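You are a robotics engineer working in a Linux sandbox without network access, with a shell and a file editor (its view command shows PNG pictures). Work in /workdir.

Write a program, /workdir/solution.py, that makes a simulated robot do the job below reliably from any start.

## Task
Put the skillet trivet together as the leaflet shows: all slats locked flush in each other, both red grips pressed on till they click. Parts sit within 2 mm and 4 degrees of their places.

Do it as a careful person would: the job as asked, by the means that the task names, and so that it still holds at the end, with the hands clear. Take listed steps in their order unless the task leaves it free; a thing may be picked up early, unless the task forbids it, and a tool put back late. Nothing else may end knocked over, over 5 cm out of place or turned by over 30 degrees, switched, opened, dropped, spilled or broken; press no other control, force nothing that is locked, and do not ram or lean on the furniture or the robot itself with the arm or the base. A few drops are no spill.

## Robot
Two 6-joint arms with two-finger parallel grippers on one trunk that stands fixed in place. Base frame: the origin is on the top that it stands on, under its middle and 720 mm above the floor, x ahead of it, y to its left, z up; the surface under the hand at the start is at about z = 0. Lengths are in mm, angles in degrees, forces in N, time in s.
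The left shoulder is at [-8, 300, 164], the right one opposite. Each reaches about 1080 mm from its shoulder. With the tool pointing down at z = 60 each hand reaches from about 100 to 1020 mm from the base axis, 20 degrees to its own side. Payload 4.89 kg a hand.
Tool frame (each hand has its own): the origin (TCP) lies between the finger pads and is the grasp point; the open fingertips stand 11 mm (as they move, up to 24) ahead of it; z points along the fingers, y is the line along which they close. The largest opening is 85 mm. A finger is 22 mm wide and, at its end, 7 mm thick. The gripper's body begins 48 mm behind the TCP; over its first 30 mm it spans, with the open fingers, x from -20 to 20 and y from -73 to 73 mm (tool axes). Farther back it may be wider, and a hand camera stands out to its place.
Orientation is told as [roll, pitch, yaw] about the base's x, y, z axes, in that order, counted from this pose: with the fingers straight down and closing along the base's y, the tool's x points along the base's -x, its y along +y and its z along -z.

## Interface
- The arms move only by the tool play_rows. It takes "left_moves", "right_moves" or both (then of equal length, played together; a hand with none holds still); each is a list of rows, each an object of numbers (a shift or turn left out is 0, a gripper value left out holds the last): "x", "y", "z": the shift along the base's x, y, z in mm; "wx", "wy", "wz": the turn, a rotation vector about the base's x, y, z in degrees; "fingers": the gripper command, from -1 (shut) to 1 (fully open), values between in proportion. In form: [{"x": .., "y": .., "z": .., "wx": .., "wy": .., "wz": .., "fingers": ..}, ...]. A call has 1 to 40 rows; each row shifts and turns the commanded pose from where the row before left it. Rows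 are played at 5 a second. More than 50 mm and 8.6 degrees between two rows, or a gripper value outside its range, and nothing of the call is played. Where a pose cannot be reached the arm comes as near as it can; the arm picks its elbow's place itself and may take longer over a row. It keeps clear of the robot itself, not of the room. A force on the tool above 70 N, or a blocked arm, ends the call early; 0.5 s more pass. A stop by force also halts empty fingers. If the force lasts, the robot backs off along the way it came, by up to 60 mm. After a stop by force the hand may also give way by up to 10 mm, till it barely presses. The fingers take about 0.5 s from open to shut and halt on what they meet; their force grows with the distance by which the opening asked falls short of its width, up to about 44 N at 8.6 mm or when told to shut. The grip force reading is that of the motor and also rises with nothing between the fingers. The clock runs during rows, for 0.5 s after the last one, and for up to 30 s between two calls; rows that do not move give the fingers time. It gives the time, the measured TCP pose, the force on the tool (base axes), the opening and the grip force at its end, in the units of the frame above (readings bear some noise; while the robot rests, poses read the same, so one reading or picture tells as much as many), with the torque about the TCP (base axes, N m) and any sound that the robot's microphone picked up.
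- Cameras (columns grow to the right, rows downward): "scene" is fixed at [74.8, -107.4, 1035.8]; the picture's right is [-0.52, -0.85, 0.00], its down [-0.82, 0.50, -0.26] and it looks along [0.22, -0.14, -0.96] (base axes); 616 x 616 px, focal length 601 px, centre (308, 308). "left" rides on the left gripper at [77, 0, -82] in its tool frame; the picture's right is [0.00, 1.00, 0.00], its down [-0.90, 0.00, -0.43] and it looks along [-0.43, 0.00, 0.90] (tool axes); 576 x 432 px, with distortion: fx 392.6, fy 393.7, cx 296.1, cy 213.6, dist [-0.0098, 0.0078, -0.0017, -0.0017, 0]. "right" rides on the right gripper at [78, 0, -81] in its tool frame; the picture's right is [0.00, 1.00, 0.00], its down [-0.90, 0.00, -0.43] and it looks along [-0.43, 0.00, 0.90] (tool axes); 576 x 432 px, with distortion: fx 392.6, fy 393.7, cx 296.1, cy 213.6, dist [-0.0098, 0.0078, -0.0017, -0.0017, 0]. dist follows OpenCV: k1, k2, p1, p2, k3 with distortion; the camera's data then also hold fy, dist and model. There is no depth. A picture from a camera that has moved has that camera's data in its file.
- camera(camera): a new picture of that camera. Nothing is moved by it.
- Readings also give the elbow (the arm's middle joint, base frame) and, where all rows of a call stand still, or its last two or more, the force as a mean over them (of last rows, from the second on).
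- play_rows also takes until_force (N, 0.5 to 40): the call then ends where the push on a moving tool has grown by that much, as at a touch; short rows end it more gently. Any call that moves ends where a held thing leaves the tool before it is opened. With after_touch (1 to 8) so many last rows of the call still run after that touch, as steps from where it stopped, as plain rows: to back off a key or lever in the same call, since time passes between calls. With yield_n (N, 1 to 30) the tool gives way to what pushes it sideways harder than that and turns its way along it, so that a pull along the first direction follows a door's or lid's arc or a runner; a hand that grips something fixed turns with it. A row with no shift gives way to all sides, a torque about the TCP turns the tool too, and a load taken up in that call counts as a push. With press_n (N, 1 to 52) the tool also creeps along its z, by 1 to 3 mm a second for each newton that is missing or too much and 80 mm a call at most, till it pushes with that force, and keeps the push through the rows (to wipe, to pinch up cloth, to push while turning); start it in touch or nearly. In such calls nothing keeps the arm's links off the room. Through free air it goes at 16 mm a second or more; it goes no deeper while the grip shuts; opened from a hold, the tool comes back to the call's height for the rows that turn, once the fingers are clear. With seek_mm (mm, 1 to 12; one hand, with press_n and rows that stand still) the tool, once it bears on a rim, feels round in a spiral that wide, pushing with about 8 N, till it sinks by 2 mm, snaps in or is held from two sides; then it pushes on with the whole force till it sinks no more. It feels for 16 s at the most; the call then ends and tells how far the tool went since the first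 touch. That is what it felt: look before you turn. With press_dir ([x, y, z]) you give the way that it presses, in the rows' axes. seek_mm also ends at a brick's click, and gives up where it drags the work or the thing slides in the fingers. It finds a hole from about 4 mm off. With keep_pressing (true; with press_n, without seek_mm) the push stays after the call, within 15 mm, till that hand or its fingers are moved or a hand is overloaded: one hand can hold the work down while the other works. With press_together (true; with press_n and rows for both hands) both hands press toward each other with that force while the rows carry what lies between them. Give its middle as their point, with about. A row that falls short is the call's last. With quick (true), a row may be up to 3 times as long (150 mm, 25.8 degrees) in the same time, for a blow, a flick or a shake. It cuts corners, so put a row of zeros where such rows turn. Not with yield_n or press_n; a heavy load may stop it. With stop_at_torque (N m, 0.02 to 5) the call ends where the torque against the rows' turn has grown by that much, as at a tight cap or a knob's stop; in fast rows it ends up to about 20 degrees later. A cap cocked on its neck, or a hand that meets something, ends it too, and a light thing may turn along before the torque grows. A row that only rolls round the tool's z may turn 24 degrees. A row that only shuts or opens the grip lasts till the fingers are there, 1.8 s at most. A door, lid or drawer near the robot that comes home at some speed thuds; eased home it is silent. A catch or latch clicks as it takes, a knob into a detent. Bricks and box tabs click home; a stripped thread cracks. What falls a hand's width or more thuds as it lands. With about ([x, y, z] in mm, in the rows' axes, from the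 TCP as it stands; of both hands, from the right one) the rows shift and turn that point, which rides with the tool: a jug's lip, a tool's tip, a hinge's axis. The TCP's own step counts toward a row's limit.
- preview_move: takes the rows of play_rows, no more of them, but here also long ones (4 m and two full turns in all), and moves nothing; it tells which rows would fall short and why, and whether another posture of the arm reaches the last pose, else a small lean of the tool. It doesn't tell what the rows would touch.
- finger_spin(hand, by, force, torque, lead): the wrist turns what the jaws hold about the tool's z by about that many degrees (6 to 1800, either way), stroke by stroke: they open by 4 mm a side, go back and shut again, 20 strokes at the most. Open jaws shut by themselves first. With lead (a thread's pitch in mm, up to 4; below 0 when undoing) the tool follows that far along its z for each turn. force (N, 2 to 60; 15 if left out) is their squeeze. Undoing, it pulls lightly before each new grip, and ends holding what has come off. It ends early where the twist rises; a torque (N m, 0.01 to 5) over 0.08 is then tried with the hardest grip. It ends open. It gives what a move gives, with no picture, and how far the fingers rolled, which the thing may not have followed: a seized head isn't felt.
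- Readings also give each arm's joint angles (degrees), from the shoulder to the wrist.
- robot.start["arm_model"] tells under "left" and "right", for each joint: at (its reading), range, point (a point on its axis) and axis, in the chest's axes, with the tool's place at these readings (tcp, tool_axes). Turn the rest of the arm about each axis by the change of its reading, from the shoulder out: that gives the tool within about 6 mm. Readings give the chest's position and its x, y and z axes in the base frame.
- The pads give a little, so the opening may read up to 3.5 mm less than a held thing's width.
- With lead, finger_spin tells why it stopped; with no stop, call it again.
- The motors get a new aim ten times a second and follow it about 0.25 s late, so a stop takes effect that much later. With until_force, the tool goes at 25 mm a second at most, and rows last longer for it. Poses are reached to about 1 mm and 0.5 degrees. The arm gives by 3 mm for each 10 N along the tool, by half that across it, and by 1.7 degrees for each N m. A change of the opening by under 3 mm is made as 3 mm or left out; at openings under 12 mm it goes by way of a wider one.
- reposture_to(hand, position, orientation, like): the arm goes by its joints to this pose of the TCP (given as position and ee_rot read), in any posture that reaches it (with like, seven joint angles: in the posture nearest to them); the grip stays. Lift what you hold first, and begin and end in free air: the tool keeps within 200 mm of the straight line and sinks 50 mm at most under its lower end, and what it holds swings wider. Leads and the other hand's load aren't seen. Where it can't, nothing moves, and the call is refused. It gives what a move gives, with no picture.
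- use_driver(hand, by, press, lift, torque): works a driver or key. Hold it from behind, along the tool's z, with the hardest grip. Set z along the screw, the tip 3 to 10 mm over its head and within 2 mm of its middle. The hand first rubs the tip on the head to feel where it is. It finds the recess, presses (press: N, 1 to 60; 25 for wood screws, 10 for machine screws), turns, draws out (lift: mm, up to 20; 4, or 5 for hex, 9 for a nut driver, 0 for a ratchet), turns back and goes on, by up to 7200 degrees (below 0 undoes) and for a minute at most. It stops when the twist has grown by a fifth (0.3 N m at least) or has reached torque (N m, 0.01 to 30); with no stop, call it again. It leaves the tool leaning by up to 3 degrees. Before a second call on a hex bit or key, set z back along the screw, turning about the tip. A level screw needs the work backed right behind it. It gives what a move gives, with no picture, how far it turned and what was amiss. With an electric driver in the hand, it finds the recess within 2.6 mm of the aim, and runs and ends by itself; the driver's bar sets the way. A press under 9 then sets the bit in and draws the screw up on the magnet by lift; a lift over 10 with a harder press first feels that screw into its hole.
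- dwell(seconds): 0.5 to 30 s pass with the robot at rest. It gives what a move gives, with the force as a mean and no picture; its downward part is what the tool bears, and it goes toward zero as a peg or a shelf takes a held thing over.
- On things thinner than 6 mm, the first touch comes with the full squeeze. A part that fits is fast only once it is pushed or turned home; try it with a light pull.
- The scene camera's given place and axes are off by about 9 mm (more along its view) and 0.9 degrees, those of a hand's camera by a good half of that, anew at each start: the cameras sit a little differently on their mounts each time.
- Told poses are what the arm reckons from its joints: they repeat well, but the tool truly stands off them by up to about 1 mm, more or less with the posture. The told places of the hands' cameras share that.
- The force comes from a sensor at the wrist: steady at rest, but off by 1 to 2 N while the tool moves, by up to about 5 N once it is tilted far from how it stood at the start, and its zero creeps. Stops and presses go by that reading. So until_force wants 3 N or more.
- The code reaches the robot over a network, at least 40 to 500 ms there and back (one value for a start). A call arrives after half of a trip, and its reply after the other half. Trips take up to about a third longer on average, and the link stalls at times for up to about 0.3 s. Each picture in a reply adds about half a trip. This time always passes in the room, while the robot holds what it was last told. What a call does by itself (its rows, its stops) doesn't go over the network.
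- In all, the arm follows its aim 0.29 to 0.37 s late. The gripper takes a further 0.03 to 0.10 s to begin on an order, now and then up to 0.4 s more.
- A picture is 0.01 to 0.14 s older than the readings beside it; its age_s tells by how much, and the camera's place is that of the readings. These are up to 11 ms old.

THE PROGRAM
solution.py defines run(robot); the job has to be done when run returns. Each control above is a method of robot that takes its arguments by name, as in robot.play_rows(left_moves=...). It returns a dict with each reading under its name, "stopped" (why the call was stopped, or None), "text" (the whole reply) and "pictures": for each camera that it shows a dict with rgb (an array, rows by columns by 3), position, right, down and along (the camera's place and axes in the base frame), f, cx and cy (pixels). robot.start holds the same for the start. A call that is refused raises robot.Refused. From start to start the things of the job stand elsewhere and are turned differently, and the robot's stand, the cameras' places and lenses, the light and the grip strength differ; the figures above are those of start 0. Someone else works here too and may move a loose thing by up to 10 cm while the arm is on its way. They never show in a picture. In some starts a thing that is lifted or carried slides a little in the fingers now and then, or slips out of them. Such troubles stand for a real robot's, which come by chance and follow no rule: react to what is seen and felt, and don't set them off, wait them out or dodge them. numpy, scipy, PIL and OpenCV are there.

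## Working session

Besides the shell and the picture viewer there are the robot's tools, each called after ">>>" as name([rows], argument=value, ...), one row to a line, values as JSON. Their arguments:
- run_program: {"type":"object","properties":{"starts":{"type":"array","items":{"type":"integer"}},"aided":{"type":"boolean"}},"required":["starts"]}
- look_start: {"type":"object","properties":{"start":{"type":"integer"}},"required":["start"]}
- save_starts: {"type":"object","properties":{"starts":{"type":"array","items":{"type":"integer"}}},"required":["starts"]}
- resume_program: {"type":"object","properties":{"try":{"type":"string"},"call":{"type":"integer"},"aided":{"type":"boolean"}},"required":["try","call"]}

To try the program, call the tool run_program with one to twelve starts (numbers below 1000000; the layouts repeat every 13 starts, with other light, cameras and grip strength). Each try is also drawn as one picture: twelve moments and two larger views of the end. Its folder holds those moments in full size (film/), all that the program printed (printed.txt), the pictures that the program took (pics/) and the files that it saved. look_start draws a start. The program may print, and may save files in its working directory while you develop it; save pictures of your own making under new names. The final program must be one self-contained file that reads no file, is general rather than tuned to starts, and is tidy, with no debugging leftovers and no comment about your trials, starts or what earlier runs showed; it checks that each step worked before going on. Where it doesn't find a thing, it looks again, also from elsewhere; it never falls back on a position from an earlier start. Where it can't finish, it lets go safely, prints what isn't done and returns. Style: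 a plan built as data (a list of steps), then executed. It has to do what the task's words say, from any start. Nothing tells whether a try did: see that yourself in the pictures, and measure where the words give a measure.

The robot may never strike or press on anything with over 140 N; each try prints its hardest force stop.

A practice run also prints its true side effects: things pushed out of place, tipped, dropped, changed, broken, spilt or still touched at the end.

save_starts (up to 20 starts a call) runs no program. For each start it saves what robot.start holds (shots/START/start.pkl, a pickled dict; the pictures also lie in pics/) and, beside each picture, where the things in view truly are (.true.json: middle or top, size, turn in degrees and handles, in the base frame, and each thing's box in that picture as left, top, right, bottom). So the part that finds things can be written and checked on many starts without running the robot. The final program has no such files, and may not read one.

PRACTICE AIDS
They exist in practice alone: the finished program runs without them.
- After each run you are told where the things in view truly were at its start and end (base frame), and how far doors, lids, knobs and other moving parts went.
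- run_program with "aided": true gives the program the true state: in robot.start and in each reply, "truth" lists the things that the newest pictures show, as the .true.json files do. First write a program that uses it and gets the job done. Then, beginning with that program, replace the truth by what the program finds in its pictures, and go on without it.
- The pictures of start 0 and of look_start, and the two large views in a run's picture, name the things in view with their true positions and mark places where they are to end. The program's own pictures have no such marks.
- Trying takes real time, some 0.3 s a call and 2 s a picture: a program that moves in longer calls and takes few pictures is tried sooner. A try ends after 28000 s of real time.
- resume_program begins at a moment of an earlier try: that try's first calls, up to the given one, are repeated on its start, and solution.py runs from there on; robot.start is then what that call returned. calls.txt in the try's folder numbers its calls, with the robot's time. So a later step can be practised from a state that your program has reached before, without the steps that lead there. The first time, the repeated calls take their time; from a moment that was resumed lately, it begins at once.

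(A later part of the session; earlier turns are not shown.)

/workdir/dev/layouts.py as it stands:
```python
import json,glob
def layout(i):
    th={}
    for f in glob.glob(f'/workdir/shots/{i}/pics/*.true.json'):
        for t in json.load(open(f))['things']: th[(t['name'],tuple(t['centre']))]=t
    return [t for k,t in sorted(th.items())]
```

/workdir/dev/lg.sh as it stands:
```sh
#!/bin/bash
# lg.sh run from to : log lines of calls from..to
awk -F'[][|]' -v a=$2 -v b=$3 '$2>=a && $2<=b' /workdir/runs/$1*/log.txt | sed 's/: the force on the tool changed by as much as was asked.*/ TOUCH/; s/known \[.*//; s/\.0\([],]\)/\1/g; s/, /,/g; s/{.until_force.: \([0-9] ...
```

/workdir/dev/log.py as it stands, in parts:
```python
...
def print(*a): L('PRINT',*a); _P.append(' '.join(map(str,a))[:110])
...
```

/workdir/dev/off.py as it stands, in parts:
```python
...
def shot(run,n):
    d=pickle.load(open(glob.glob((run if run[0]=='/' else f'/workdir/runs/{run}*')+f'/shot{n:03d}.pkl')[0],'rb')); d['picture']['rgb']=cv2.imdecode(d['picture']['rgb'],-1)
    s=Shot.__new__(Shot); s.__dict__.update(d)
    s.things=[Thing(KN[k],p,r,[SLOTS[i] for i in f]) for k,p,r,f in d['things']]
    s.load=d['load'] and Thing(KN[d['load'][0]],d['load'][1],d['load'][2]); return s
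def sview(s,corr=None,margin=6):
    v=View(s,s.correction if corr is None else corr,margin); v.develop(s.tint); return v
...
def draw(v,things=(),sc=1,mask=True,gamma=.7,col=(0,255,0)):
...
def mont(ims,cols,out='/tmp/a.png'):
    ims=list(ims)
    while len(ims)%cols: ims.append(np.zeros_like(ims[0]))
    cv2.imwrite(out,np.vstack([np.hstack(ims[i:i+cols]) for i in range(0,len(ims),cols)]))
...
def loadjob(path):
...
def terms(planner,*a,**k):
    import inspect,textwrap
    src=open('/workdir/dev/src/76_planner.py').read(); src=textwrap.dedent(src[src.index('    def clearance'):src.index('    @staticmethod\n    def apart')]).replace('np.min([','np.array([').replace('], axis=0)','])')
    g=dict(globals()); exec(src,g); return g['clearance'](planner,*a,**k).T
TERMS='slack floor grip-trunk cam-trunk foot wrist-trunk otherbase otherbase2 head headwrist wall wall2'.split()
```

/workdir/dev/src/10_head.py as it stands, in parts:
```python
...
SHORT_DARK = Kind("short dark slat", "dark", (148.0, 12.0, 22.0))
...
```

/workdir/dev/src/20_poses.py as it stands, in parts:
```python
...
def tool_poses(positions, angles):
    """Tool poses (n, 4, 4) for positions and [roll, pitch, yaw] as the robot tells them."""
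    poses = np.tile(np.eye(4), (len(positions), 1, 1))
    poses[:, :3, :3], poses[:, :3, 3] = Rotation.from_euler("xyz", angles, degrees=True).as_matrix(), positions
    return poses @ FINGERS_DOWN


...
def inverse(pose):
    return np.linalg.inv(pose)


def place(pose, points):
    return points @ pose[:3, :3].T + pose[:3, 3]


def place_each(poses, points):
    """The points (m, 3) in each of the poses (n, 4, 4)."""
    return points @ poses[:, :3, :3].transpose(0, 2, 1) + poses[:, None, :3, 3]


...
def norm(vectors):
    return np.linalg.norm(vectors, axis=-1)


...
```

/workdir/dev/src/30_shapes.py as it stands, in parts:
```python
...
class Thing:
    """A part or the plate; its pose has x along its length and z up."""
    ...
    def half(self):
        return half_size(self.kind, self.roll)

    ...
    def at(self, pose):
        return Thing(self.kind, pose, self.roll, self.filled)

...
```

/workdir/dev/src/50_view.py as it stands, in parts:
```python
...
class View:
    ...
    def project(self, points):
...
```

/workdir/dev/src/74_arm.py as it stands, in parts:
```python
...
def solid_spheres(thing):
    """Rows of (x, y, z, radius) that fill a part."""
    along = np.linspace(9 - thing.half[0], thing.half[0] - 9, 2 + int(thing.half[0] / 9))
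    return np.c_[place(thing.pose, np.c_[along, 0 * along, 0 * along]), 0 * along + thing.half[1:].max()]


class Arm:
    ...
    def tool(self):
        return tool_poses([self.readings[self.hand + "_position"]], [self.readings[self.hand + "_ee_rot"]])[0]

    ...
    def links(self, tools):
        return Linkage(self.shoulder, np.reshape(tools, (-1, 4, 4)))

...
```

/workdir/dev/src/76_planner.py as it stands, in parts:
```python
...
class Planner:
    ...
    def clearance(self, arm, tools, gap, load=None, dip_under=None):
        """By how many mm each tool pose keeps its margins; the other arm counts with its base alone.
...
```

```bash
cd /workdir && W=190 dev/lg.sh 012_start6 437 464 | grep -vE "route|make_way"; for s in 0 1 2 3 5 8 9 10; do echo "=== $s"; grep -E "PRINT|PRESS proud [1-9]" runs/012_start$s/log.txt | cut -c1-150; done
```

```text
[437|775] SHOT 72 left [284.8,-281.9,230.1,-0.1,23.9,161]
[437|775]    plate 0.66 1.00 p(316.7,-309.9,4.0)@-89.9 err[-0.3,0.1,0.1] 
[437|775]    parts 1 of 3 hints 1 0.1s
[437|775] CHECK 10 0.81 0.89 ends 1,0 [-1.18  0.08 -0.01  0.    0.01 -0.05]
[437|775] STEP seat part 12,a short dark slat
[437|775] NO PICK 0
[437|775] STAGING sds(52.4,-570.9,11.0)@31.6 [('right',59,'sds(325.1,-527.1,11.0)@-1.4'),('right',61,'sds(325.1,-527.1,11.0)@-1.4')] 0.7s
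[438|778]   r 3  [492.2,-262.4,379.8] [0,-0.2,-130.3] F [-0.5,0.3,0.5] gap 26.0  
[440|783]   l 10  [496,1.9,239.8] [0,0.1,-176.6] F [1.2,-1.7,0.1] gap 0.0  
[442|785]   l 5  [472.7,72.8,380.4] [0,-0.1,-166.8] F [1.3,-0.8,-0.9] gap 0.0  
[444|791]   r 22  [124.4,-594.5,83.4] [19.5,-11.7,-0.9] F [-1,-0.6,0.8] gap 26.0  
[446|793]   r 6  [69.7,-571.8,74.9] [22.8,-14,25.6] F [-1.2,-0.2,0.2] gap 26.0  
[447|793] SHOT 73 right [69.7,-571.8,74.9,22.8,-14,25.6]
[447|793]    plate None 
[447|793]    parts 1 of 3 hints 0 0.0s
[448|795]   r 2  [69.7,-571.9,73.8] [22.8,-13.9,25.6] F [-1.1,-0.5,0.3] gap 26.0  
[449|796]   r 2  [70.1,-570.9,73.7] [22.8,-13.9,25.6] F [-1.7,-0.5,0.6] gap 26.0  
[449|796]    - sds(52.5,-570.9,11.0)@31.5
[450|799]   r 8 uf8 [70.2,-570.1,35.9] [22.9,-14,25.6] F [-1.4,-0.6,0.8] gap 26.0  
[451|800]   r 3  [70.1,-570.5,37] [22.8,-14,25.6] F [-1,-1.5,4.2] gap 12.0  
[452|802]   r 3  [70.2,-570.8,72.9] [22.8,-14,25.6] F [-0.7,-0.6,-0.2] gap 12.0  
[452|802] PICKED right sds(52.5,-570.9,11.0)@31.5 cost 59.3 grasp [14.8,0,25.2,0,-15,0] open 26
[454|804]   r 5  [116.2,-575.6,153.2] [22.1,-13.2,18.3] F [-5.1,-5.6,-2.8] gap 12.4  
[456|808]   r 12  [358,-552.5,81.9] [0.5,-15.8,-23.3] F [0.1,-0.3,0.6] gap 12.0  
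[458|813]   r 21  [310.1,-526.7,76] [0.2,-14.8,178.4] F [0,0.9,0.2] gap 12.0  
[459|816]   r 14 uf6 [310.7,-526.5,61.6] [0.2,-14.8,178.4] F [0.6,-0.3,-0.4] gap 12.0 stopped in row 7 (right hand) TOUCH
[460|817]   r 3  [310.7,-526.4,61.6] [0.2,-14.8,178.4] F [0.5,-0.4,-0.1] gap 25.6  
[461|819]   r 2  [310.3,-526.7,65.7] [0.2,-14.8,178.4] F [-0.2,0.5,0.6] gap 25.6  
[461|819]    + sds(325.9,-527,11.0)@178.5 err[-8.1,25,1.5]
[463|820]   r 2  [329,-527.3,79.1] [-0.2,-9.9,178.5] F [-0.3,0,0.4] gap 25.6  
[464|820] SHOT 74 right [329,-527.3,79.1,-0.2,-9.9,178.5]
[464|820]    plate None 
[464|820]    - sds(325.9,-527,11.0)@178.5
[464|820]    parts 0 of 2 hints 1 0.1s
[464|820]    - sds(325.9,-527,11.0)@178.5
[464|820] PRINT seat part 12,a short dark slat: the short dark slat isn't where it lay
=== 0
[498|808] PRINT seat part 13, a red grip: the slot is out of this arm's reach
[513|830] PRINT seat part 13, a red grip: the slot is out of this arm's reach
[526|852] PRINT seat part 13, a red grip: the slot is out of this arm's reach
[537|872] PRINT seat part 13, a red grip: the slot is out of this arm's reach
[551|893] PRINT seat part 13, a red grip: the slot is out of this arm's reach
[551|893] PRINT SKIPPED seat part 13, a red grip
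[577|937] PRINT The trivet is put together.
=== 1
[482|716] PRINT The trivet is put together.
=== 2
[496|889] PRINT seat part 12, a short dark slat: the short dark slat doesn't sit well in the fingers
[499|891] PRINT seat part 12, a short dark slat: the short dark slat doesn't sit well in the fingers
[502|893] PRINT seat part 12, a short dark slat: the short dark slat doesn't sit well in the fingers
[505|894] PRINT seat part 12, a short dark slat: the short dark slat doesn't sit well in the fingers
[583|1010] PRINT The trivet is put together.
=== 3
[291|414] PRINT seat part 8, a long dark slat: the long dark slat slipped out of the left hand
[335|536] PRINT seat part 8, a long dark slat: stopped in row 2 (left hand): the held thing left the tool; the commanded pose is now the measured one
[346|552] PRINT seat part 8, a long dark slat: the long dark slat doesn't sit well in the fingers
[349|553] PRINT seat part 8, a long dark slat: the long dark slat doesn't sit well in the fingers
[352|554] PRINT seat part 8, a long dark slat: the long dark slat doesn't sit well in the fingers
[352|554] PRINT Not done: seat part 8, a long dark slat; seat part 9, a long dark slat; seat part 10, a long dark slat; seat part 11, a short dark sla
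=== 5
[213|418] PRINT seat part 7, a long dark slat: the long dark slat isn't where it lay
[240|464] PRINT seat part 7, a long dark slat: stopped in row 2 (right hand): the held thing left the tool; the commanded pose is now the measured one
[252|486] PRINT seat part 7, a long dark slat: the long dark slat didn't go into its slot
[261|499] PRINT seat part 7, a long dark slat: the long dark slat didn't go into its slot
[270|511] PRINT seat part 7, a long dark slat: the long dark slat didn't go into its slot
[270|511] PRINT Not done: seat part 7, a long dark slat; seat part 8, a long dark slat; seat part 9, a long dark slat; seat part 10, a long dark slat;
=== 8
[363|562] PRINT seat part 9, a long dark slat: the fingers didn't get hold of the long dark slat
[514|796] PRINT seat part 13, a red grip: the slot is out of this arm's reach
[526|816] PRINT seat part 13, a red grip: the slot is out of this arm's reach
[537|833] PRINT seat part 13, a red grip: the slot is out of this arm's reach
[548|849] PRINT seat part 13, a red grip: the slot is out of this arm's reach
[563|875] PRINT seat part 13, a red grip: the slot is out of this arm's reach
[563|875] PRINT SKIPPED seat part 13, a red grip
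[595|915] PRINT The trivet is put together.
=== 9
[160|263] PRINT seat part 2, a long pale slat: the long pale slat slipped out of the left hand
[215|350] PRINT seat part 3, a long pale slat: the fingers met something beside the long pale slat
[320|541] PRINT seat part 4, a long pale slat: no long pale slat is to be seen
[388|688] PRINT seat part 4, a long pale slat: no long pale slat is to be seen
[465|835] PRINT seat part 4, a long pale slat: no long pale slat is to be seen
[537|968] PRINT seat part 4, a long pale slat: no long pale slat is to be seen
[591|1060] PRINT seat part 4, a long pale slat: no long pale slat is to be seen
[591|1060] PRINT SKIPPED seat part 4, a long pale slat
[603|1083] PRINT seat part 5, a short pale slat: the slot is out of this arm's reach
[614|1106] PRINT seat part 5, a short pale slat: the slot is out of this arm's reach
[620|1113] PRINT seat part 5, a short pale slat: the short pale slat slipped out of the left hand
[640|1155] PRINT seat part 5, a short pale slat: the short pale slat isn't where it lay
[653|1177] PRINT seat part 5, a short pale slat: the short pale slat slipped out of the left hand
[653|1177] PRINT Not done: seat part 5, a short pale slat; seat part 6, a short pale slat; seat part 7, a long dark slat; seat part 8, a long dark sla
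=== 10
[286|421] PRINT seat part 7, a long dark slat: the long dark slat isn't where it lay
[430|632] PRINT seat part 10, a long dark slat: the long dark slat isn't where it lay
[561|824] PRESS proud 1.34 True
[594|866] PRINT The trivet is put together.
```

```bash
cd /workdir && cat > /tmp/t.py <<'E'
exec(open('/workdir/dev/off.py').read())
j=loadjob('/workdir/runs/012_start6/end.pkl'); a=j.arms[1]
T=tool_poses([[116.2,-575.6,153.2]],[[22.1,-13.2,18.3]])
load=Thing(SHORT_DARK,inverse(tool_poses([[14.8,0,25.2]],[[0,-15,0]])[0]))
print(dict(zip(TERMS,terms(j.planner,a,T,12,load)[0].round(0))))
print(place(T[0]@load.pose,np.array([[-74,0,0],[74,0,0.]])))
L=a.links(T); print(L.angles)
sp=solid_spheres(load)
for n in L.capsules: print(n,L.clearance(place_each(T,sp[:,:3]),sp[:,3],[n]), L.capsules[n][0],L.capsules[n][1])
ims=[draw(sview(shot('012_start6',n)),mask=False) for n in (73,74,75)]
ims.append(cv2.resize(cv2.imread(sorted(glob.glob('/workdir/runs/012_start6/film/*'))[9]),(576,432)))
mont(ims,2)
E
OMP_NUM_THREADS=1 python3 /tmp/t.py; ls runs/012_start6/film; sed -n 450,460p runs/012_start6/calls.txt
```

```text
{'slack': np.float64(17.0), 'floor': np.float64(86.0), 'grip-trunk': np.float64(13.0), 'cam-trunk': np.float64(7.0), 'foot': np.float64(79.0), 'wrist-trunk': np.float64(134.0), 'otherbase': np.float64(877.0), 'otherbase2': np.float64(544.0), 'head': np.float64(73.0), 'headwrist': np.float64(55.0), 'wall': np.float64(53.0), 'wall2': np.float64(3.0)}
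[[  31.   -603.24  130.9 ]
 [ 166.31 -543.31  128.99]]
[[-112.96  -35.55  139.71   79.07   95.11 -132.71]]
foot [90.87] [[  60. -420.    0.]] [[  60. -420.   44.]]
column [84.88] [[  60. -420.   64.]] [[  60. -420.  184.]]
shoulder [15.03] [[  94.99 -434.82  164.  ]] [[ 205.48 -481.63  164.  ]]
upper [23.05] [[ 187.07 -473.83  164.  ]] [[ 277.79 -259.69  489.44]]
elbow [430.02] [[ 153.63 -191.31  509.78]] [[ 291.75 -249.82  509.78]]
forearm [236.35] [[ 162.84 -195.21  509.78]] [[  14.57 -545.19  413.9 ]]
wrist 1 [230.81] [[  -3.85 -537.39  413.9 ]] [[ 125.06 -592.    413.9 ]]
wrist 2 [204.33] [[ 135.04 -586.39  418.14]] [[  92.64 -686.46  367.26]]
wrist 3 [148.03] [[  94.52 -686.59  389.54]] [[ 101.14 -652.7   317.37]]
00_0s.png
01_43s.png
02_88s.png
03_128s.png
04_180s.png
05_255s.png
06_319s.png
07_441s.png
08_618s.png
09_763s.png
10_892s.png
11_994s.png
450 798.7 s play_rows
451 800.4 s play_rows
452 801.9 s play_rows
453 802.5 s preview_move
454 804.4 s play_rows
455 804.7 s preview_move
456 808.0 s play_rows
457 808.3 s preview_move
458 813.4 s play_rows
459 815.7 s play_rows
460 817.4 s play_rows
```

View /tmp/a.png

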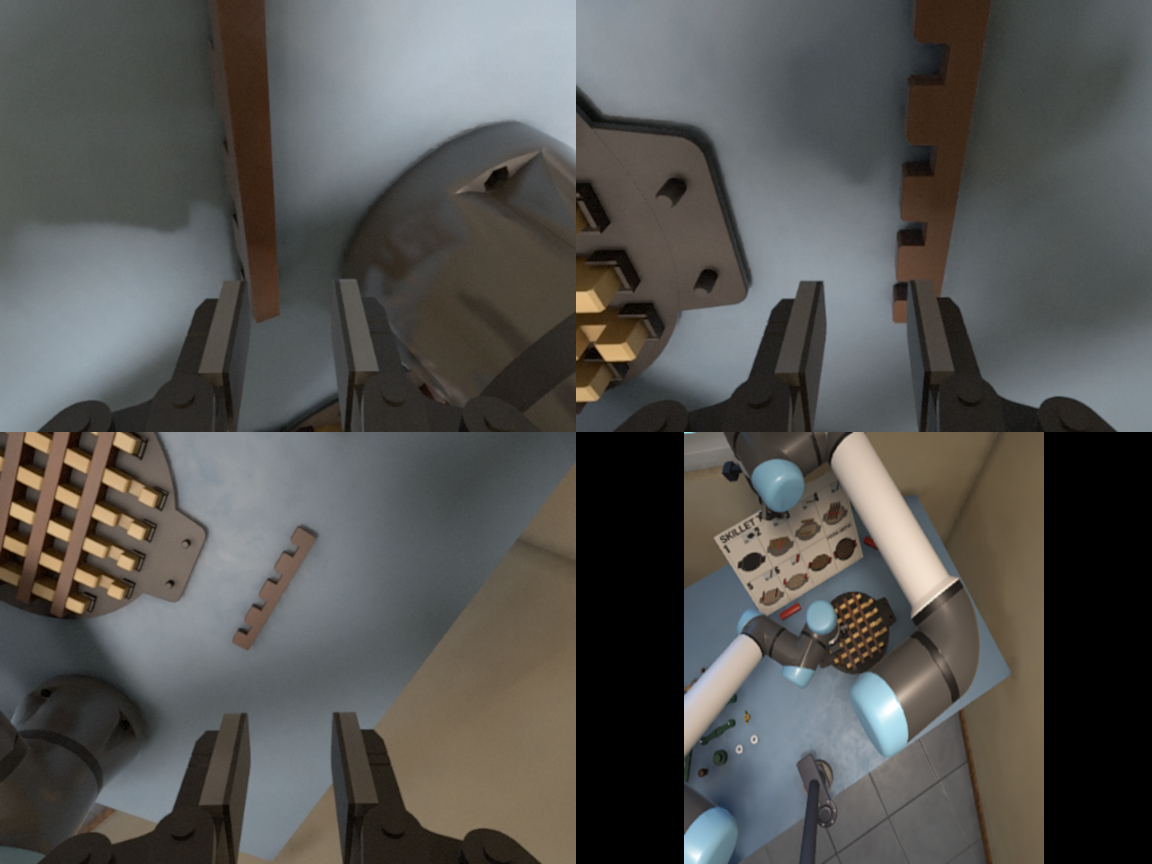

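```bash
cd /workdir && f(){ echo "== $1"; W=135 dev/lg.sh 012_start$1 $2 $3 | grep -vE "route|make_way|plate [0-9N]|parts [0-9]|SHOT"; }; f 7 377 386; f 11 283 292; f 11 321 330; f 12 381 392; f 3 287 292; f 9 157 166
```

```text
== 7
[377|743]   r 2  [359.6,157,76.5] [0.2,0,89] F [-0.3,-0.6,0] gap 25.9  
[377|743]    - lds(359.8,190.3,11.0)@89.1
[378|746]   r 8 uf8 [359.4,156.8,38.9] [0.2,0,89] F [-0.4,-0.5,0.3] gap 25.9  
[379|748]   r 3  [359.4,156.8,39] [0.2,0,89] F [-0.3,-0.7,0] gap 11.9  
[380|749]   r 3  [359.3,156.9,76.6] [0.2,-0.1,89] F [0,-0.4,-0.7] gap 0.0 stopped in row 3 (right hand): the held thing left the tool; 
[380|749] PRINT seat part 8,a long dark slat: the long dark slat slipped out of the right hand
[381|751]   r 3  [359.3,156.9,76.6] [0.2,0,89] F [-0.2,-0.4,-0.6] gap 25.9  
[383|753]   r 6  [170.4,168.6,76.3] [-0.2,0,90] F [0.1,-0.5,-0.5] gap 25.9  
[385|755]   r 2  [169.3,168.7,76] [-0.1,0,90.1] F [0.4,-0.6,-0.3] gap 25.9  
[386|756]   r 2  [169.3,168.8,77.1] [-0.1,0,90] F [0.1,-0.5,-0.1] gap 25.9  
[386|756]    - lds(170.1,202.9,11.0)@89.9
== 11
[283|419]    - lds(229,171,11.0)@94.0
[284|421]   r 8 uf8 [231.5,137.5,38.1] [0.2,-0.1,93.9] F [-0.3,-0.1,0.6] gap 26.0  
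[285|423]   r 3  [231.6,137.5,39.1] [0.2,-0.1,93.9] F [-0.2,0.2,0.7] gap 12.0  
[286|424]   r 3  [231.2,137.4,76] [0.2,-0.1,93.9] F [0.2,-0.5,0.1] gap 0.0 stopped in row 3 (right hand): the held thing left the tool;
[286|424] PRINT seat part 7,a long dark slat: the long dark slat slipped out of the right hand
[287|425]   r 3  [231.2,137.4,75.9] [0.2,-0.1,93.9] F [0.2,-0.3,0] gap 26.0  
[289|428]   l 6  [190,63.5,500.4] [-0.1,-0.2,-138.5] F [0,0,-0.3] gap 0.0  
[291|429]   r 5  [372.5,183,77] [-0.1,-0.1,91.5] F [-0.3,-0.4,0.1] gap 26.0  
[292|429]    - lds(371.5,217.1,11.0)@-88.6
== 11
[321|469]   l 3  [271.7,-386.2,38.8] [0.2,0.1,-99.9] F [0.4,0,0.4] gap 12.0  
[322|471]   l 3  [271.3,-385.9,77.1] [0.1,0.1,-99.9] F [0,0.3,-1.2] gap 12.0  
[322|471] PICKED left lds(265.6,-419.6,11.0)@-99.8 cost 5.2 grasp [-34,0,27.7,0,0,0] open 26
[324|472]   l 14  [292.5,-277.5,76.4] [-0.4,-0.3,-61] F [-0.2,-0.3,-1.1] gap 0.0 stopped in row 6 (left hand): the held thing left the 
[324|472] PRINT seat part 8,a long dark slat: the long dark slat slipped out of the left hand
[325|474]   l 3  [292.6,-277.5,76.5] [-0.3,-0.3,-61] F [-0.1,-0.1,-0.9] gap 26.0  
[327|476]   r 4  [591.7,-326.5,379.7] [-0.2,0.1,-33.3] F [0.1,0.6,0.6] gap 0.0  
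[329|477]   l 6  [436.9,-388.7,75.9] [0.1,0,-85.8] F [-0.2,0.2,-1] gap 26.0  
== 12
[381|717]   l 3  [74.4,-213.4,38.7] [0,0.1,-70.5] F [0,-1.1,0.5] gap 12.0  
[382|719]   l 3  [74.5,-213.2,76.2] [0,0.6,-70.5] F [-0.2,-0.6,-1.6] gap 12.0  
[382|719] PICKED left lds(85.9,-245.4,11.0)@-70.8 cost 4.7 grasp [-34,0,27.7,0,0,0] open 26
[384|722]   l 11  [274,-170.8,76.1] [-0.2,-0.1,-4.8] F [-0.3,-1.2,0.7] gap 0.0 stopped in row 10 (left hand): the held thing left the t
[384|722] PRINT seat part 10,a long dark slat: the long dark slat slipped out of the left hand
[386|725]   l 8  [350,-116.3,340.3] [-0.3,23.9,22.2] F [0.7,-0.5,-0.2] gap 0.0  
[387|725]    + lds/90(233.4,-241.3,6.0)@-48.5 err[0.4,0.7,-0.5]
[388|729]   l 3  [349.8,-116.3,340] [-0.3,23.9,22.2] F [0.9,-0.3,0] gap 36.0  
[390|733]   l 13  [210.3,-216.4,65.8] [0.3,0.2,-48.4] F [-0.6,-1,0.2] gap 36.0  
[392|735]   l 2  [210.4,-216.3,67.2] [-0.1,-0.2,-48.3] F [-0.2,-0.3,0.8] gap 36.0  
== 3
[287|407]   l 8 uf8 [105.8,-194.7,38.9] [-0.3,0.1,-97.4] F [-0.4,-0.4,0.4] gap 25.9  
[288|409]   l 3  [105.8,-194.7,38.9] [-0.3,0.1,-97.3] F [-0.1,-0.6,0.5] gap 11.9  
[289|410]   l 3  [105.7,-193.7,75.8] [-0.2,0.3,-97.3] F [-0.4,-0.1,-2.1] gap 11.9  
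[289|410] PICKED left lds(101.3,-228.2,11.0)@-97.2 cost 4.5 grasp [-34,0,27.7,0,0,0] open 26
[291|414]   l 14  [230.9,-271.3,77.4] [0,-0.2,-26.2] F [-0.7,-0.5,0.2] gap 0.0 stopped in row 10 (left hand): the held thing left the t
[291|414] PRINT seat part 8,a long dark slat: the long dark slat slipped out of the left hand
[292|415]   r 3  [406.7,-6.5,380.3] [0.1,-0.1,-164.8] F [0.6,-0.7,-0.6] gap 25.9  
== 9
[157|258]   l 2  [10.5,-181.3,72.9] [-0.2,10.1,-87.3] F [0.5,-0.1,0.1] gap 25.9  
[157|258]    - lps(12.2,-211.7,11.0)@-87.2
[158|260]   l 8 uf8 [10.4,-181.4,34.7] [-0.2,10.2,-87.3] F [0.4,0.5,0.3] gap 25.9  
[159|262]   l 3  [10.4,-181.3,34.7] [-0.2,10.1,-87.3] F [0.8,0.2,0.1] gap 11.9  
[160|263]   l 3  [10.4,-181.3,72.5] [-0.2,10.1,-87.3] F [0.2,0.3,-0.2] gap 0.0 stopped in row 3 (left hand): the held thing left the to
[160|263] PRINT seat part 2,a long pale slat: the long pale slat slipped out of the left hand
[161|265]   r 3  [-132.3,-650.2,618.8] [-0.3,0,-109.9] F [0.6,0,0.6] gap 26.2  
[163|270]   r 19  [327.1,-598.5,73.7] [0,-19.9,-93.1] F [2.1,-0.6,0.7] gap 26.2  
[165|272]   r 2  [327,-600,73.8] [0,-19.9,-93.1] F [1.6,-0.2,0.7] gap 26.2  
[165|272]    - lps(325.1,-639.4,11.0)@86.9
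[166|274]   r 8 uf8 [326.7,-599.5,35.3] [0,-19.9,-93.1] F [1.7,-0.5,0.5] gap 26.2  
```

```bash
cd /workdir && f(){ echo "== $1"; W=135 dev/lg.sh 012_start$1 $2 $3 | grep -vE "route|make_way|parts [0-9]"; }; f 5 211 241; f 3 318 335
```

```text
== 5
[212|418]   l 7  [187.4,-33.8,78.2] [0.1,-10.1,82.7] F [0.4,-0.2,0] gap 26.4  
[213|418] SHOT 36 left [187.4,-33.8,78.2,0.1,-10.1,82.7]
[213|418]    plate None 
[213|418]    - lds(192.6,3.3,11.0)@-97.3
[213|418]    - lds(192.6,3.3,11.0)@-97.3
[213|418] PRINT seat part 7,a long dark slat: the long dark slat isn't where it lay
[214|420]   r 3  [345.1,-249.5,180.7] [-0.1,24,43.2] F [-0.7,1,1] gap 26.0  
[216|423]   l 4  [187.2,-33.4,168.4] [0.1,-10,82.7] F [0.3,-0.4,-0.2] gap 26.4  
[218|428]   l 13  [417.7,289.8,380] [0.3,-0.1,137] F [0,-0.3,-0.6] gap 26.4  
[220|431]   r 9  [374.9,-22.7,77.9] [-0.1,10.3,85.8] F [-0.5,-0.1,-0.1] gap 26.0  
[221|431] SHOT 37 right [374.9,-22.7,77.9,-0.1,10.3,85.8]
[221|431]    plate None 
[222|433]   r 2  [375.7,-22.3,78.2] [0.3,9.9,86.3] F [-0.3,0.2,0.1] gap 26.0  
[223|435]   r 2  [375.6,-22.4,78.2] [-0.1,9.5,86.2] F [-0.1,0.3,0.2] gap 26.0  
[224|436]   r 2  [375.5,-22.3,78.1] [-0.4,9.9,86.2] F [0,0,-0.1] gap 26.0  
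[225|438]   r 2  [375.6,-22.2,78.1] [-0.1,10.2,86.2] F [-0.2,0.2,0.4] gap 26.0  
[225|438]    - lds(377.6,7.8,11.0)@86.1
[226|440]   r 8 uf8 [375.7,-22.1,39.9] [-0.1,10.3,86.2] F [-0.1,0.4,0.3] gap 26.0  
[227|443]   r 3  [375.7,-22.1,39.8] [-0.1,10.2,86.2] F [-0.6,0.4,0.5] gap 12.0  
[228|444]   r 3  [375.5,-22.2,79] [-0.1,10.3,86.2] F [0,0.3,-0.1] gap 12.0  
[228|444] PICKED right lds(377.6,7.8,11.0)@86.1 cost 11.6 grasp [-30.5,0,29.2,0,10,0] open 26
[230|449]   r 15  [313.1,-359,77] [0.4,9.9,-2.9] F [0.6,0.6,0.5] gap 12.0  
[231|449] SHOT 38 right [313.1,-359,77,0.4,9.9,-2.9]
[231|449]    load [-25.2,-0.1,29,0,10.4,0]
[231|449]    plate 0.31 0.93 p(346.2,-309.3,4.0)@86.8 err[0.2,-0.3,-0.2] 
[233|452]   r 2  [318.1,-359.2,78.3] [0.1,10.3,-3.4] F [0.4,0.8,0.6] gap 12.0  
[234|452] SHOT 39 right [318.1,-359.2,78.3,0.1,10.3,-3.4]
[234|452]    load [-24,-0.1,29,0,10.4,0.1]
[234|452]    plate 0.32 0.94 p(346.2,-309.3,4.0)@86.8 err[0.2,-0.3,-0.2] 
[235|454]   r 2  [319.3,-359.3,77.8] [0.1,10.3,-2.9] F [0.3,0.5,0.4] gap 12.0  
[235|454] AIM 6 [319.5,-359,48.1,0,10.3,-3.1] now [319.3,-359.3,77.8,0.1,10.3,-2.9]
[236|457]   r 8 uf12 [319.5,-359.3,59.1] [-0.3,10,-2.9] F [-0.8,-0.1,5.5] gap 12.0  
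[237|459]   r 3  [319.5,-359.3,59.1] [-0.3,10,-2.9] F [0.7,0.3,0.7] gap 21.6  
[238|461]   r 2  [319.4,-359.1,64.1] [-0.3,9.9,-2.9] F [0.6,0.5,0.7] gap 21.6  
[239|463]   r 3  [319.9,-359.3,66.2] [0.1,10.2,-2.9] F [-0.6,0.3,7.5] gap 0.0  
[240|464]   r 2  [347,-361,63] [0.1,10.3,-2.9] F [0.5,0.3,0.7] gap 0.0 stopped in row 2 (right hand): the held thing left the tool; the
[240|464] PRINT seat part 7,a long dark slat: stopped in row 2 (right hand): the held thing left the tool; the commanded pose is now th
[241|466]   r 3  [346.9,-361,62.9] [0.1,10.3,-2.9] F [0.3,0.2,0.8] gap 26.0  
== 3
[318|516]   l 8 uf8 [299,-97.8,38.6] [0.1,-0.1,-170.9] F [-0.4,-0.9,0.5] gap 25.9  
[319|518]   l 3  [298.9,-97.8,38.6] [0.1,-0.1,-170.9] F [-0.2,-1.1,0.8] gap 11.9  
[320|519]   l 3  [298.8,-97.8,76.4] [0.1,-0.1,-170.9] F [0,-0.6,-0.4] gap 11.9  
[320|519] PICKED left lds(265,-102.7,11.0)@-171.1 cost 4.2 grasp [-34,0,27.7,0,0,0] open 26
[322|522]   l 8  [350.7,-291.9,76.1] [0,0.1,-179.8] F [-0.4,-0.6,-0.1] gap 11.9  
[323|522] SHOT 43 left [350.7,-291.9,76.1,0,0.1,-179.8]
[323|522]    load [-33.5,-0.2,27.6,0,0,0]
[323|522]    plate 0.41 0.86 p(324.2,-314.4,4.0)@-85.2 err[0.2,0.6,-0.2] 
[325|524]   l 2  [357.3,-294.9,76.5] [-0.4,-0.2,-175.5] F [-0.2,-0.6,0.2] gap 11.9  
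[326|524] SHOT 44 left [357.3,-294.9,76.5,-0.4,-0.2,-175.5]
[326|524]    load [-33.5,-0.1,27.6,0,-0,0.1]
[326|524]    plate 0.42 0.87 p(324.2,-314.5,4.0)@-85.2 err[0.2,0.5,-0.2] 
[327|525]   l 2  [355.6,-294.8,76.9] [0.4,-0.2,-175] F [0,-0.6,-0.1] gap 11.9  
[328|526]   l 2  [355.4,-295,76.6] [-0.4,-0.2,-175.1] F [-0.3,-1,0] gap 11.9  
[329|527]   l 2  [357.1,-294.9,77.5] [0.3,-0.2,-175] F [-0.5,-0.9,0.2] gap 11.9  
[330|529]   l 2  [355.4,-294.9,75.5] [-0.2,-0.2,-175.1] F [-0.1,-1.3,0.2] gap 11.9  
[330|529] AIM 7 [356.1,-294.6,46.4,-0,-0.1,-175.1] now [355.4,-294.9,75.5,-0.2,-0.2,-175.1]
[331|531]   l 7 uf12 [355.5,-294.9,57.3] [-0.2,-0.2,-175.1] F [-0.5,0.5,3.8] gap 11.9  
[332|532]   l 3  [355.5,-295,55.3] [-0.2,-0.2,-175.1] F [-0.3,-0.9,0.5] gap 21.9  
[333|533]   l 2  [355.3,-294.8,64.1] [-0.2,-0.2,-175.1] F [-0.3,-0.7,-0.3] gap 21.9  
[334|535]   l 3  [355.3,-294.7,64.5] [-0.2,-0.1,-175.1] F [-0.1,-0.6,1.2] gap 0.0  
[335|536]   l 2  [323.3,-297.4,63.6] [-0.2,-0.1,-175.1] F [0.2,-0.7,0.5] gap 0.0 stopped in row 2 (left hand): the held thing left the 
[335|536] PRINT seat part 8,a long dark slat: stopped in row 2 (left hand): the held thing left the tool; the commanded pose is now the
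```

```bash
cd /workdir && cat > /tmp/t.py <<'E'
exec(open('/workdir/dev/off.py').read())
ims=[]
for r,n in (('012_start5',36),('012_start5',37),('012_start5',38),('012_start3',42),('012_start3',43),('012_start3',45)):
    s=shot(r,n); v=sview(s)
    th=[s.load.at(v.tool@s.load.pose)] if s.load else []
    ims.append(draw(v,th,mask=False))
mont(ims,3)
E
OMP_NUM_THREADS=1 python3 /tmp/t.py
```

```text
(no output)
```

View /tmp/a.png

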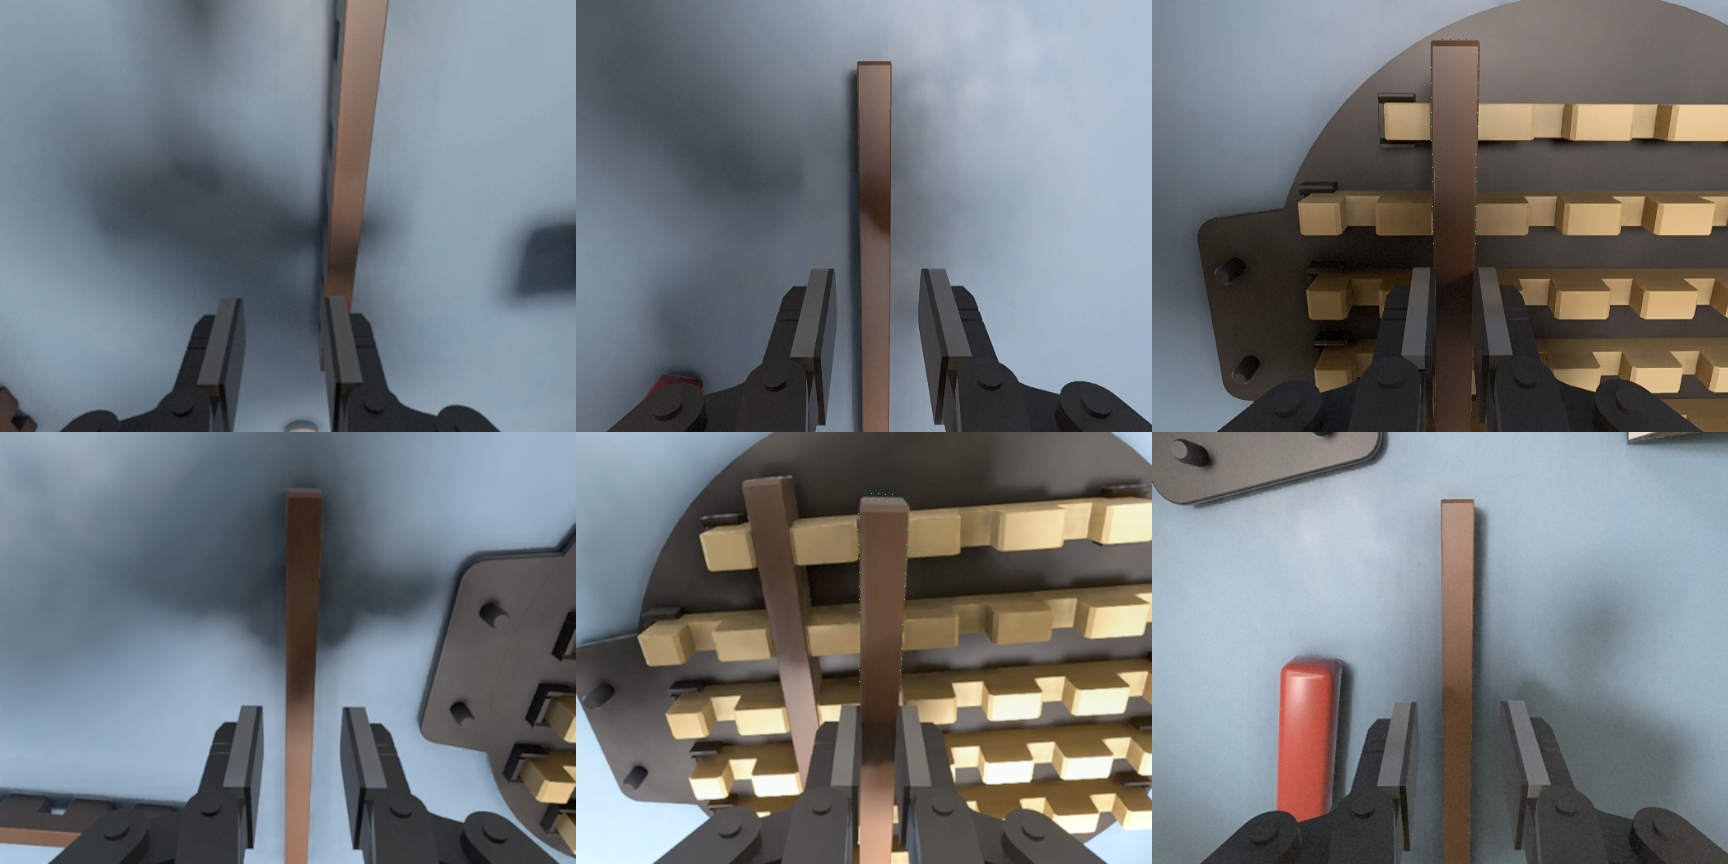

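```bash
cd /workdir && cat > /tmp/t.py <<'E'
exec(open('/workdir/dev/off.py').read())
ims=[]
for r,n in (('012_start5',38),('012_start5',39),('012_start3',43),('012_start3',44),('012_start3',36),('012_start2',79)):
    s=shot(r,n); v=sview(s)
    if not s.load: print(r,n,'no load'); continue
    th=[s.load.at(v.tool@s.load.pose)]
    T=[t for t in s.truth if t['name']==s.load.kind.name]; t=min(T,key=lambda t:norm(np.array(t['centre'])-th[0].middle)); print(r,n,t, th[0].middle)
    im=draw(v,th,sc=4,mask=False); c=v.project(place(th[0].pose,np.array([[-th[0].half[0],0,11],[th[0].half[0],0,11]]))); c=c[c[:,1].argmin()]
    x,y=int(c[0]*4),max(int(c[1]*4),200); ims.append(im[y-200:y+200,x-200:x+200])
mont(ims,3)
E
OMP_NUM_THREADS=1 python3 /tmp/t.py; W=135 dev/lg.sh 012_start2 486 520 | grep -vE "route|make_way|parts [0-9]"
```

```text
012_start5 38 {'name': 'long dark slat', 'centre': [343.0, -360.0, 45.0], 'size': [212.0, 12.0, 22.0], 'yaw': 177.0, 'tilt': 3, 'foot_top_z': [28.0, 63.0]} [ 343.34 -360.37   48.25]
012_start5 39 {'name': 'long dark slat', 'centre': [347.0, -361.0, 46.0], 'size': [212.0, 12.0, 22.0], 'yaw': 177.0, 'tilt': 4, 'foot_top_z': [28.0, 64.0]} [ 343.29 -360.57   49.32]
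012_start3 43 {'name': 'long dark slat', 'centre': [316.0, -293.0, 49.0], 'size': [212.0, 12.0, 22.0], 'yaw': 0.0, 'tilt': 0, 'foot_top_z': [37.0, 60.0]} [ 316.48 -292.02   48.44]
012_start3 44 {'name': 'long dark slat', 'centre': [322.0, -298.0, 49.0], 'size': [212.0, 12.0, 22.0], 'yaw': 4.0, 'tilt': 1, 'foot_top_z': [38.0, 60.0]} [ 323.8  -297.49   49.02]
012_start3 36 no load
[487|876]   l 18  [226.2,-250.8,88.2] [0,-6.9,-107.5] F [0.5,0,-0.4] gap 26.0  
[489|879]   l 6  [321.5,-445.7,78.1] [-0.1,-10.1,-89] F [0.1,0,-1.2] gap 26.0  
[490|879] SHOT 71 left [321.5,-445.7,78.1,-0.1,-10.1,-89]
[490|879]    plate None 
[490|879]    - sds(321.2,-449.5,11.0)@90.9
[491|882]   l 8 uf8 [321.5,-446,40.8] [-0.1,-10.1,-89.1] F [0.4,-0.1,-0.9] gap 26.0  
[492|883]   l 3  [321.5,-446.1,41.2] [0,-10.1,-89.1] F [0.2,0.2,0.9] gap 12.0  
[493|885]   l 3  [321.4,-446.4,77.9] [-0.1,-10.1,-89.1] F [0.2,0.2,-1.6] gap 12.0  
[493|885] PICKED left sds(321.2,-449.5,11.0)@90.9 cost 8.3 grasp [3.5,-0,29.2,0,-10,180] open 26
[495|889]   l 17  [333.5,-22.1,79.7] [-0.1,-10,-3.1] F [0.3,-0.2,-1] gap 12.0  
[496|889] SHOT 72 left [333.5,-22.1,79.7,-0.1,-10,-3.1]
[496|889] PRINT seat part 12,a short dark slat: the short dark slat doesn't sit well in the fingers
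[498|891]   l 2  [333.4,-22.1,78.4] [-0.1,-10,-3.2] F [0,-0.1,-1.4] gap 12.0  
[499|891] SHOT 73 left [333.4,-22.1,78.4,-0.1,-10,-3.2]
[499|891] PRINT seat part 12,a short dark slat: the short dark slat doesn't sit well in the fingers
[501|893]   l 2  [333.2,-22.3,79.2] [0.5,-10,-2.8] F [0.3,0.1,-1.3] gap 12.0  
[502|893] SHOT 74 left [333.2,-22.3,79.2,0.5,-10,-2.8]
[502|893] PRINT seat part 12,a short dark slat: the short dark slat doesn't sit well in the fingers
[504|894]   l 2  [333.2,-22.1,80.3] [-0.2,-9.9,-3.2] F [0.2,0.2,-1] gap 12.0  
[505|894] SHOT 75 left [333.2,-22.1,80.3,-0.2,-9.9,-3.2]
[505|894] PRINT seat part 12,a short dark slat: the short dark slat doesn't sit well in the fingers
[507|896]   l 2  [333.5,-23,79] [0,-10.3,-2.8] F [-0.1,0.2,-1] gap 12.0  
[508|896] SHOT 76 left [333.5,-23,79,-0,-10.3,-2.8]
[508|896]    load [3.6,0.1,30.2,0,-10,-180]
[508|896]    plate 0.22 1.00 p(332.3,-107.2,4.0)@86.9 err[0.3,-0.2,-0.1] 
[509|898]   l 2  [333.1,-21.9,78.6] [0.2,-9.6,-2.8] F [0.2,0.2,-1.1] gap 12.0  
[510|899]   l 2  [332.9,-21.9,79.7] [0,-10.4,-3.4] F [-0.1,0.2,-1.1] gap 12.0  
[511|900]   l 2  [333,-21.8,79.5] [0.2,-9.6,-2.9] F [-0.1,0.1,-0.6] gap 12.0  
[512|902]   l 2  [332.9,-22,79.5] [0,-10.4,-2.9] F [0,0.7,-0.8] gap 12.0  
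[512|902] AIM 11 [333.3,-22.1,49.2,0,-10,-3.1] now [332.9,-22,79.5,0,-10.4,-2.9]
[513|904]   l 8 uf12 [333.3,-21.9,57.5] [0,-10.3,-2.9] F [0.2,-0.8,-0.8] gap 12.0  
[514|906]   l 3  [333.3,-21.9,57.5] [0,-10.3,-2.9] F [0.4,0.1,-0.5] gap 22.0  
[515|907]   l 2  [333.1,-21.8,64.9] [0,-10.3,-2.9] F [0.2,0,-1.1] gap 22.0  
[516|908]   l 3  [333.1,-21.8,64.9] [0,-10.3,-2.9] F [0.3,0.3,-1] gap 0.0  
[517|910]   l 2  [333.2,-22,65.9] [0,-10.3,-2.9] F [0.2,0.1,-1.1] gap 0.0  
[518|912]   l 16 uf15 [333,-21.5,55.5] [0,-10.3,-2.9] F [0.4,-0.1,0.4] gap 0.0 stopped in row 11 (left hand) TOUCH
[519|914]   l 2  [332.9,-21.6,69.4] [0,-10.3,-2.9] F [0.5,0.2,-1.2] gap 0.0  
[519|914] PRESS proud -0.01 FalseTraceback (most recent call last):
  File "/tmp/t.py", line 7, in <module>
    T=[t for t in s.truth if t['name']==s.load.kind.name]; t=min(T,key=lambda t:norm(np.array(t['centre'])-th[0].middle)); print(r,n,t, th[0].middle)
                                                             ~~~^^^^^^^^^^^^^^^^^^^^^^^^^^^^^^^^^^^^^^^^^^^^^^^^^^^^^^^^^
ValueError: min() iterable argument is empty
```

View /tmp/a.png

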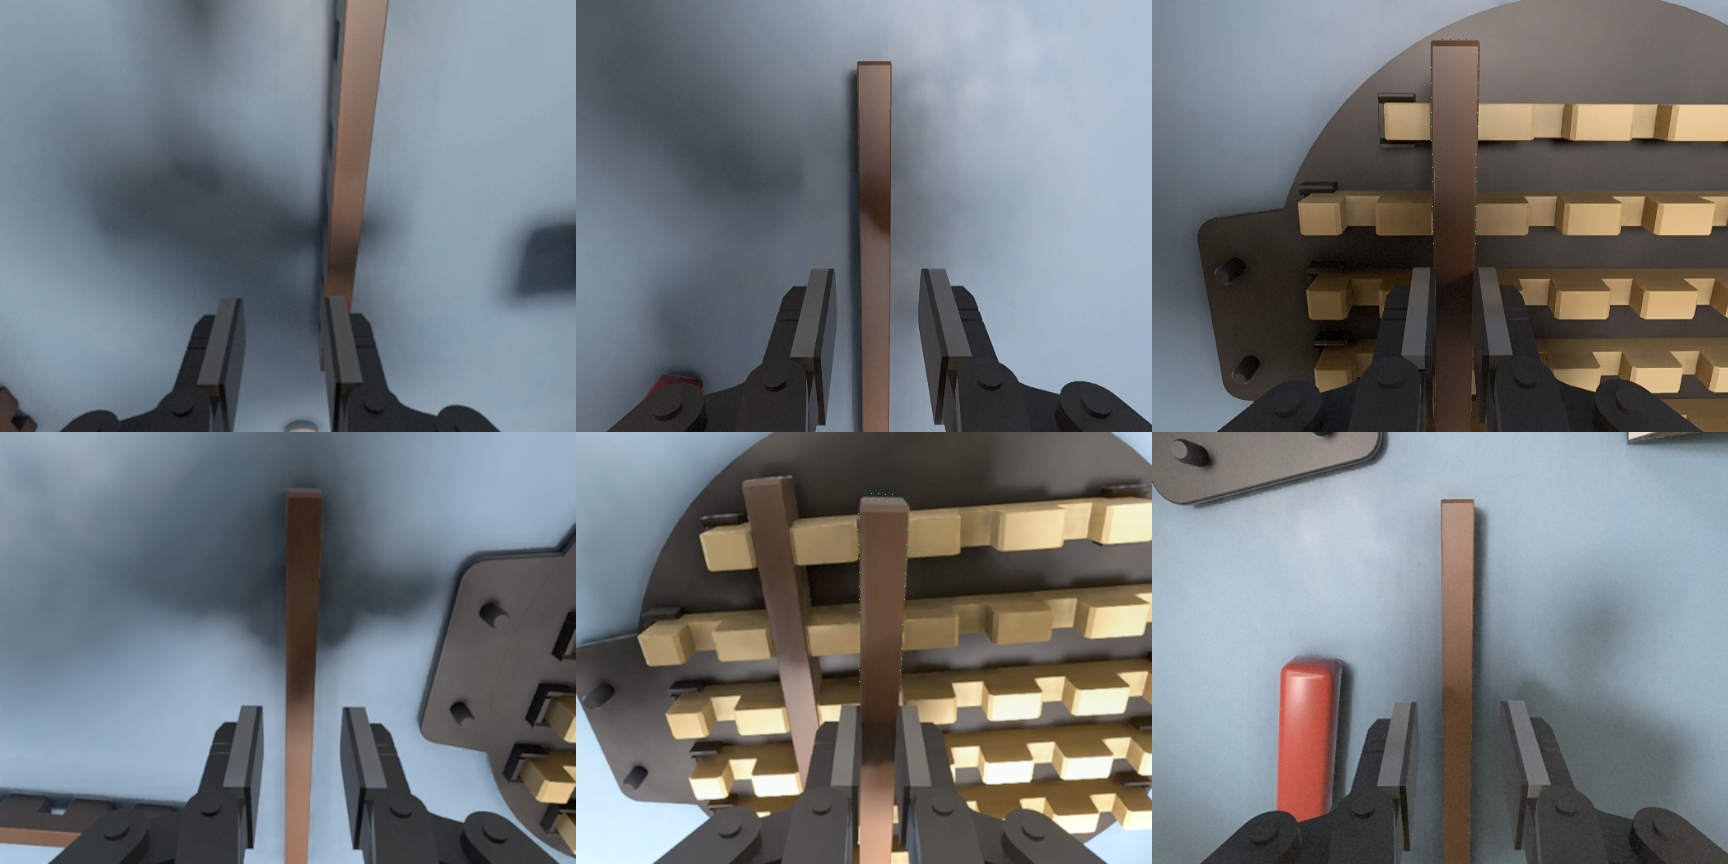

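```bash
cd /workdir && cat > /tmp/t.py <<'E'
exec(open('/workdir/dev/off.py').read())
ims=[]
for r,n in (('012_start5',38),('012_start5',39),('012_start3',43),('012_start3',44),('012_start2',72),('012_start2',76)):
    s=shot(r,n); v=sview(s)
    th=[s.load.at(v.tool@s.load.pose)]
    T=[t for t in s.truth if t['name']==s.load.kind.name]; t=min(T,key=lambda t:norm(np.array(t['centre'])-th[0].middle)); print(r,n,t, th[0].middle)
    im=draw(v,th,sc=4,mask=False); c=v.project(place(th[0].pose,np.array([[-th[0].half[0],0,11],[th[0].half[0],0,11]]))); c=c[c[:,1].argmin()]
    x,y=int(c[0]*4),max(int(c[1]*4),200); ims.append(im[y-200:y+200,x-200:x+200])
mont(ims,3)
E
OMP_NUM_THREADS=1 python3 /tmp/t.py
```

```text
012_start5 38 {'name': 'long dark slat', 'centre': [343.0, -360.0, 45.0], 'size': [212.0, 12.0, 22.0], 'yaw': 177.0, 'tilt': 3, 'foot_top_z': [28.0, 63.0]} [ 343.34 -360.37   48.25]
012_start5 39 {'name': 'long dark slat', 'centre': [347.0, -361.0, 46.0], 'size': [212.0, 12.0, 22.0], 'yaw': 177.0, 'tilt': 4, 'foot_top_z': [28.0, 64.0]} [ 343.29 -360.57   49.32]
012_start3 43 {'name': 'long dark slat', 'centre': [316.0, -293.0, 49.0], 'size': [212.0, 12.0, 22.0], 'yaw': 0.0, 'tilt': 0, 'foot_top_z': [37.0, 60.0]} [ 316.48 -292.02   48.44]
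012_start3 44 {'name': 'long dark slat', 'centre': [322.0, -298.0, 49.0], 'size': [212.0, 12.0, 22.0], 'yaw': 4.0, 'tilt': 1, 'foot_top_z': [38.0, 60.0]} [ 323.8  -297.49   49.02]
012_start2 72 {'name': 'short dark slat', 'centre': [337.0, -22.0, 48.0], 'size': [148.0, 12.0, 22.0], 'yaw': -3.0, 'tilt': 2, 'foot_top_z': [34.0, 62.0]} [336.89 -22.34  49.5 ]
012_start2 76 {'name': 'short dark slat', 'centre': [337.0, -23.0, 47.0], 'size': [148.0, 12.0, 22.0], 'yaw': -3.0, 'tilt': 2, 'foot_top_z': [34.0, 61.0]} [337.05 -23.17  48.82]
```

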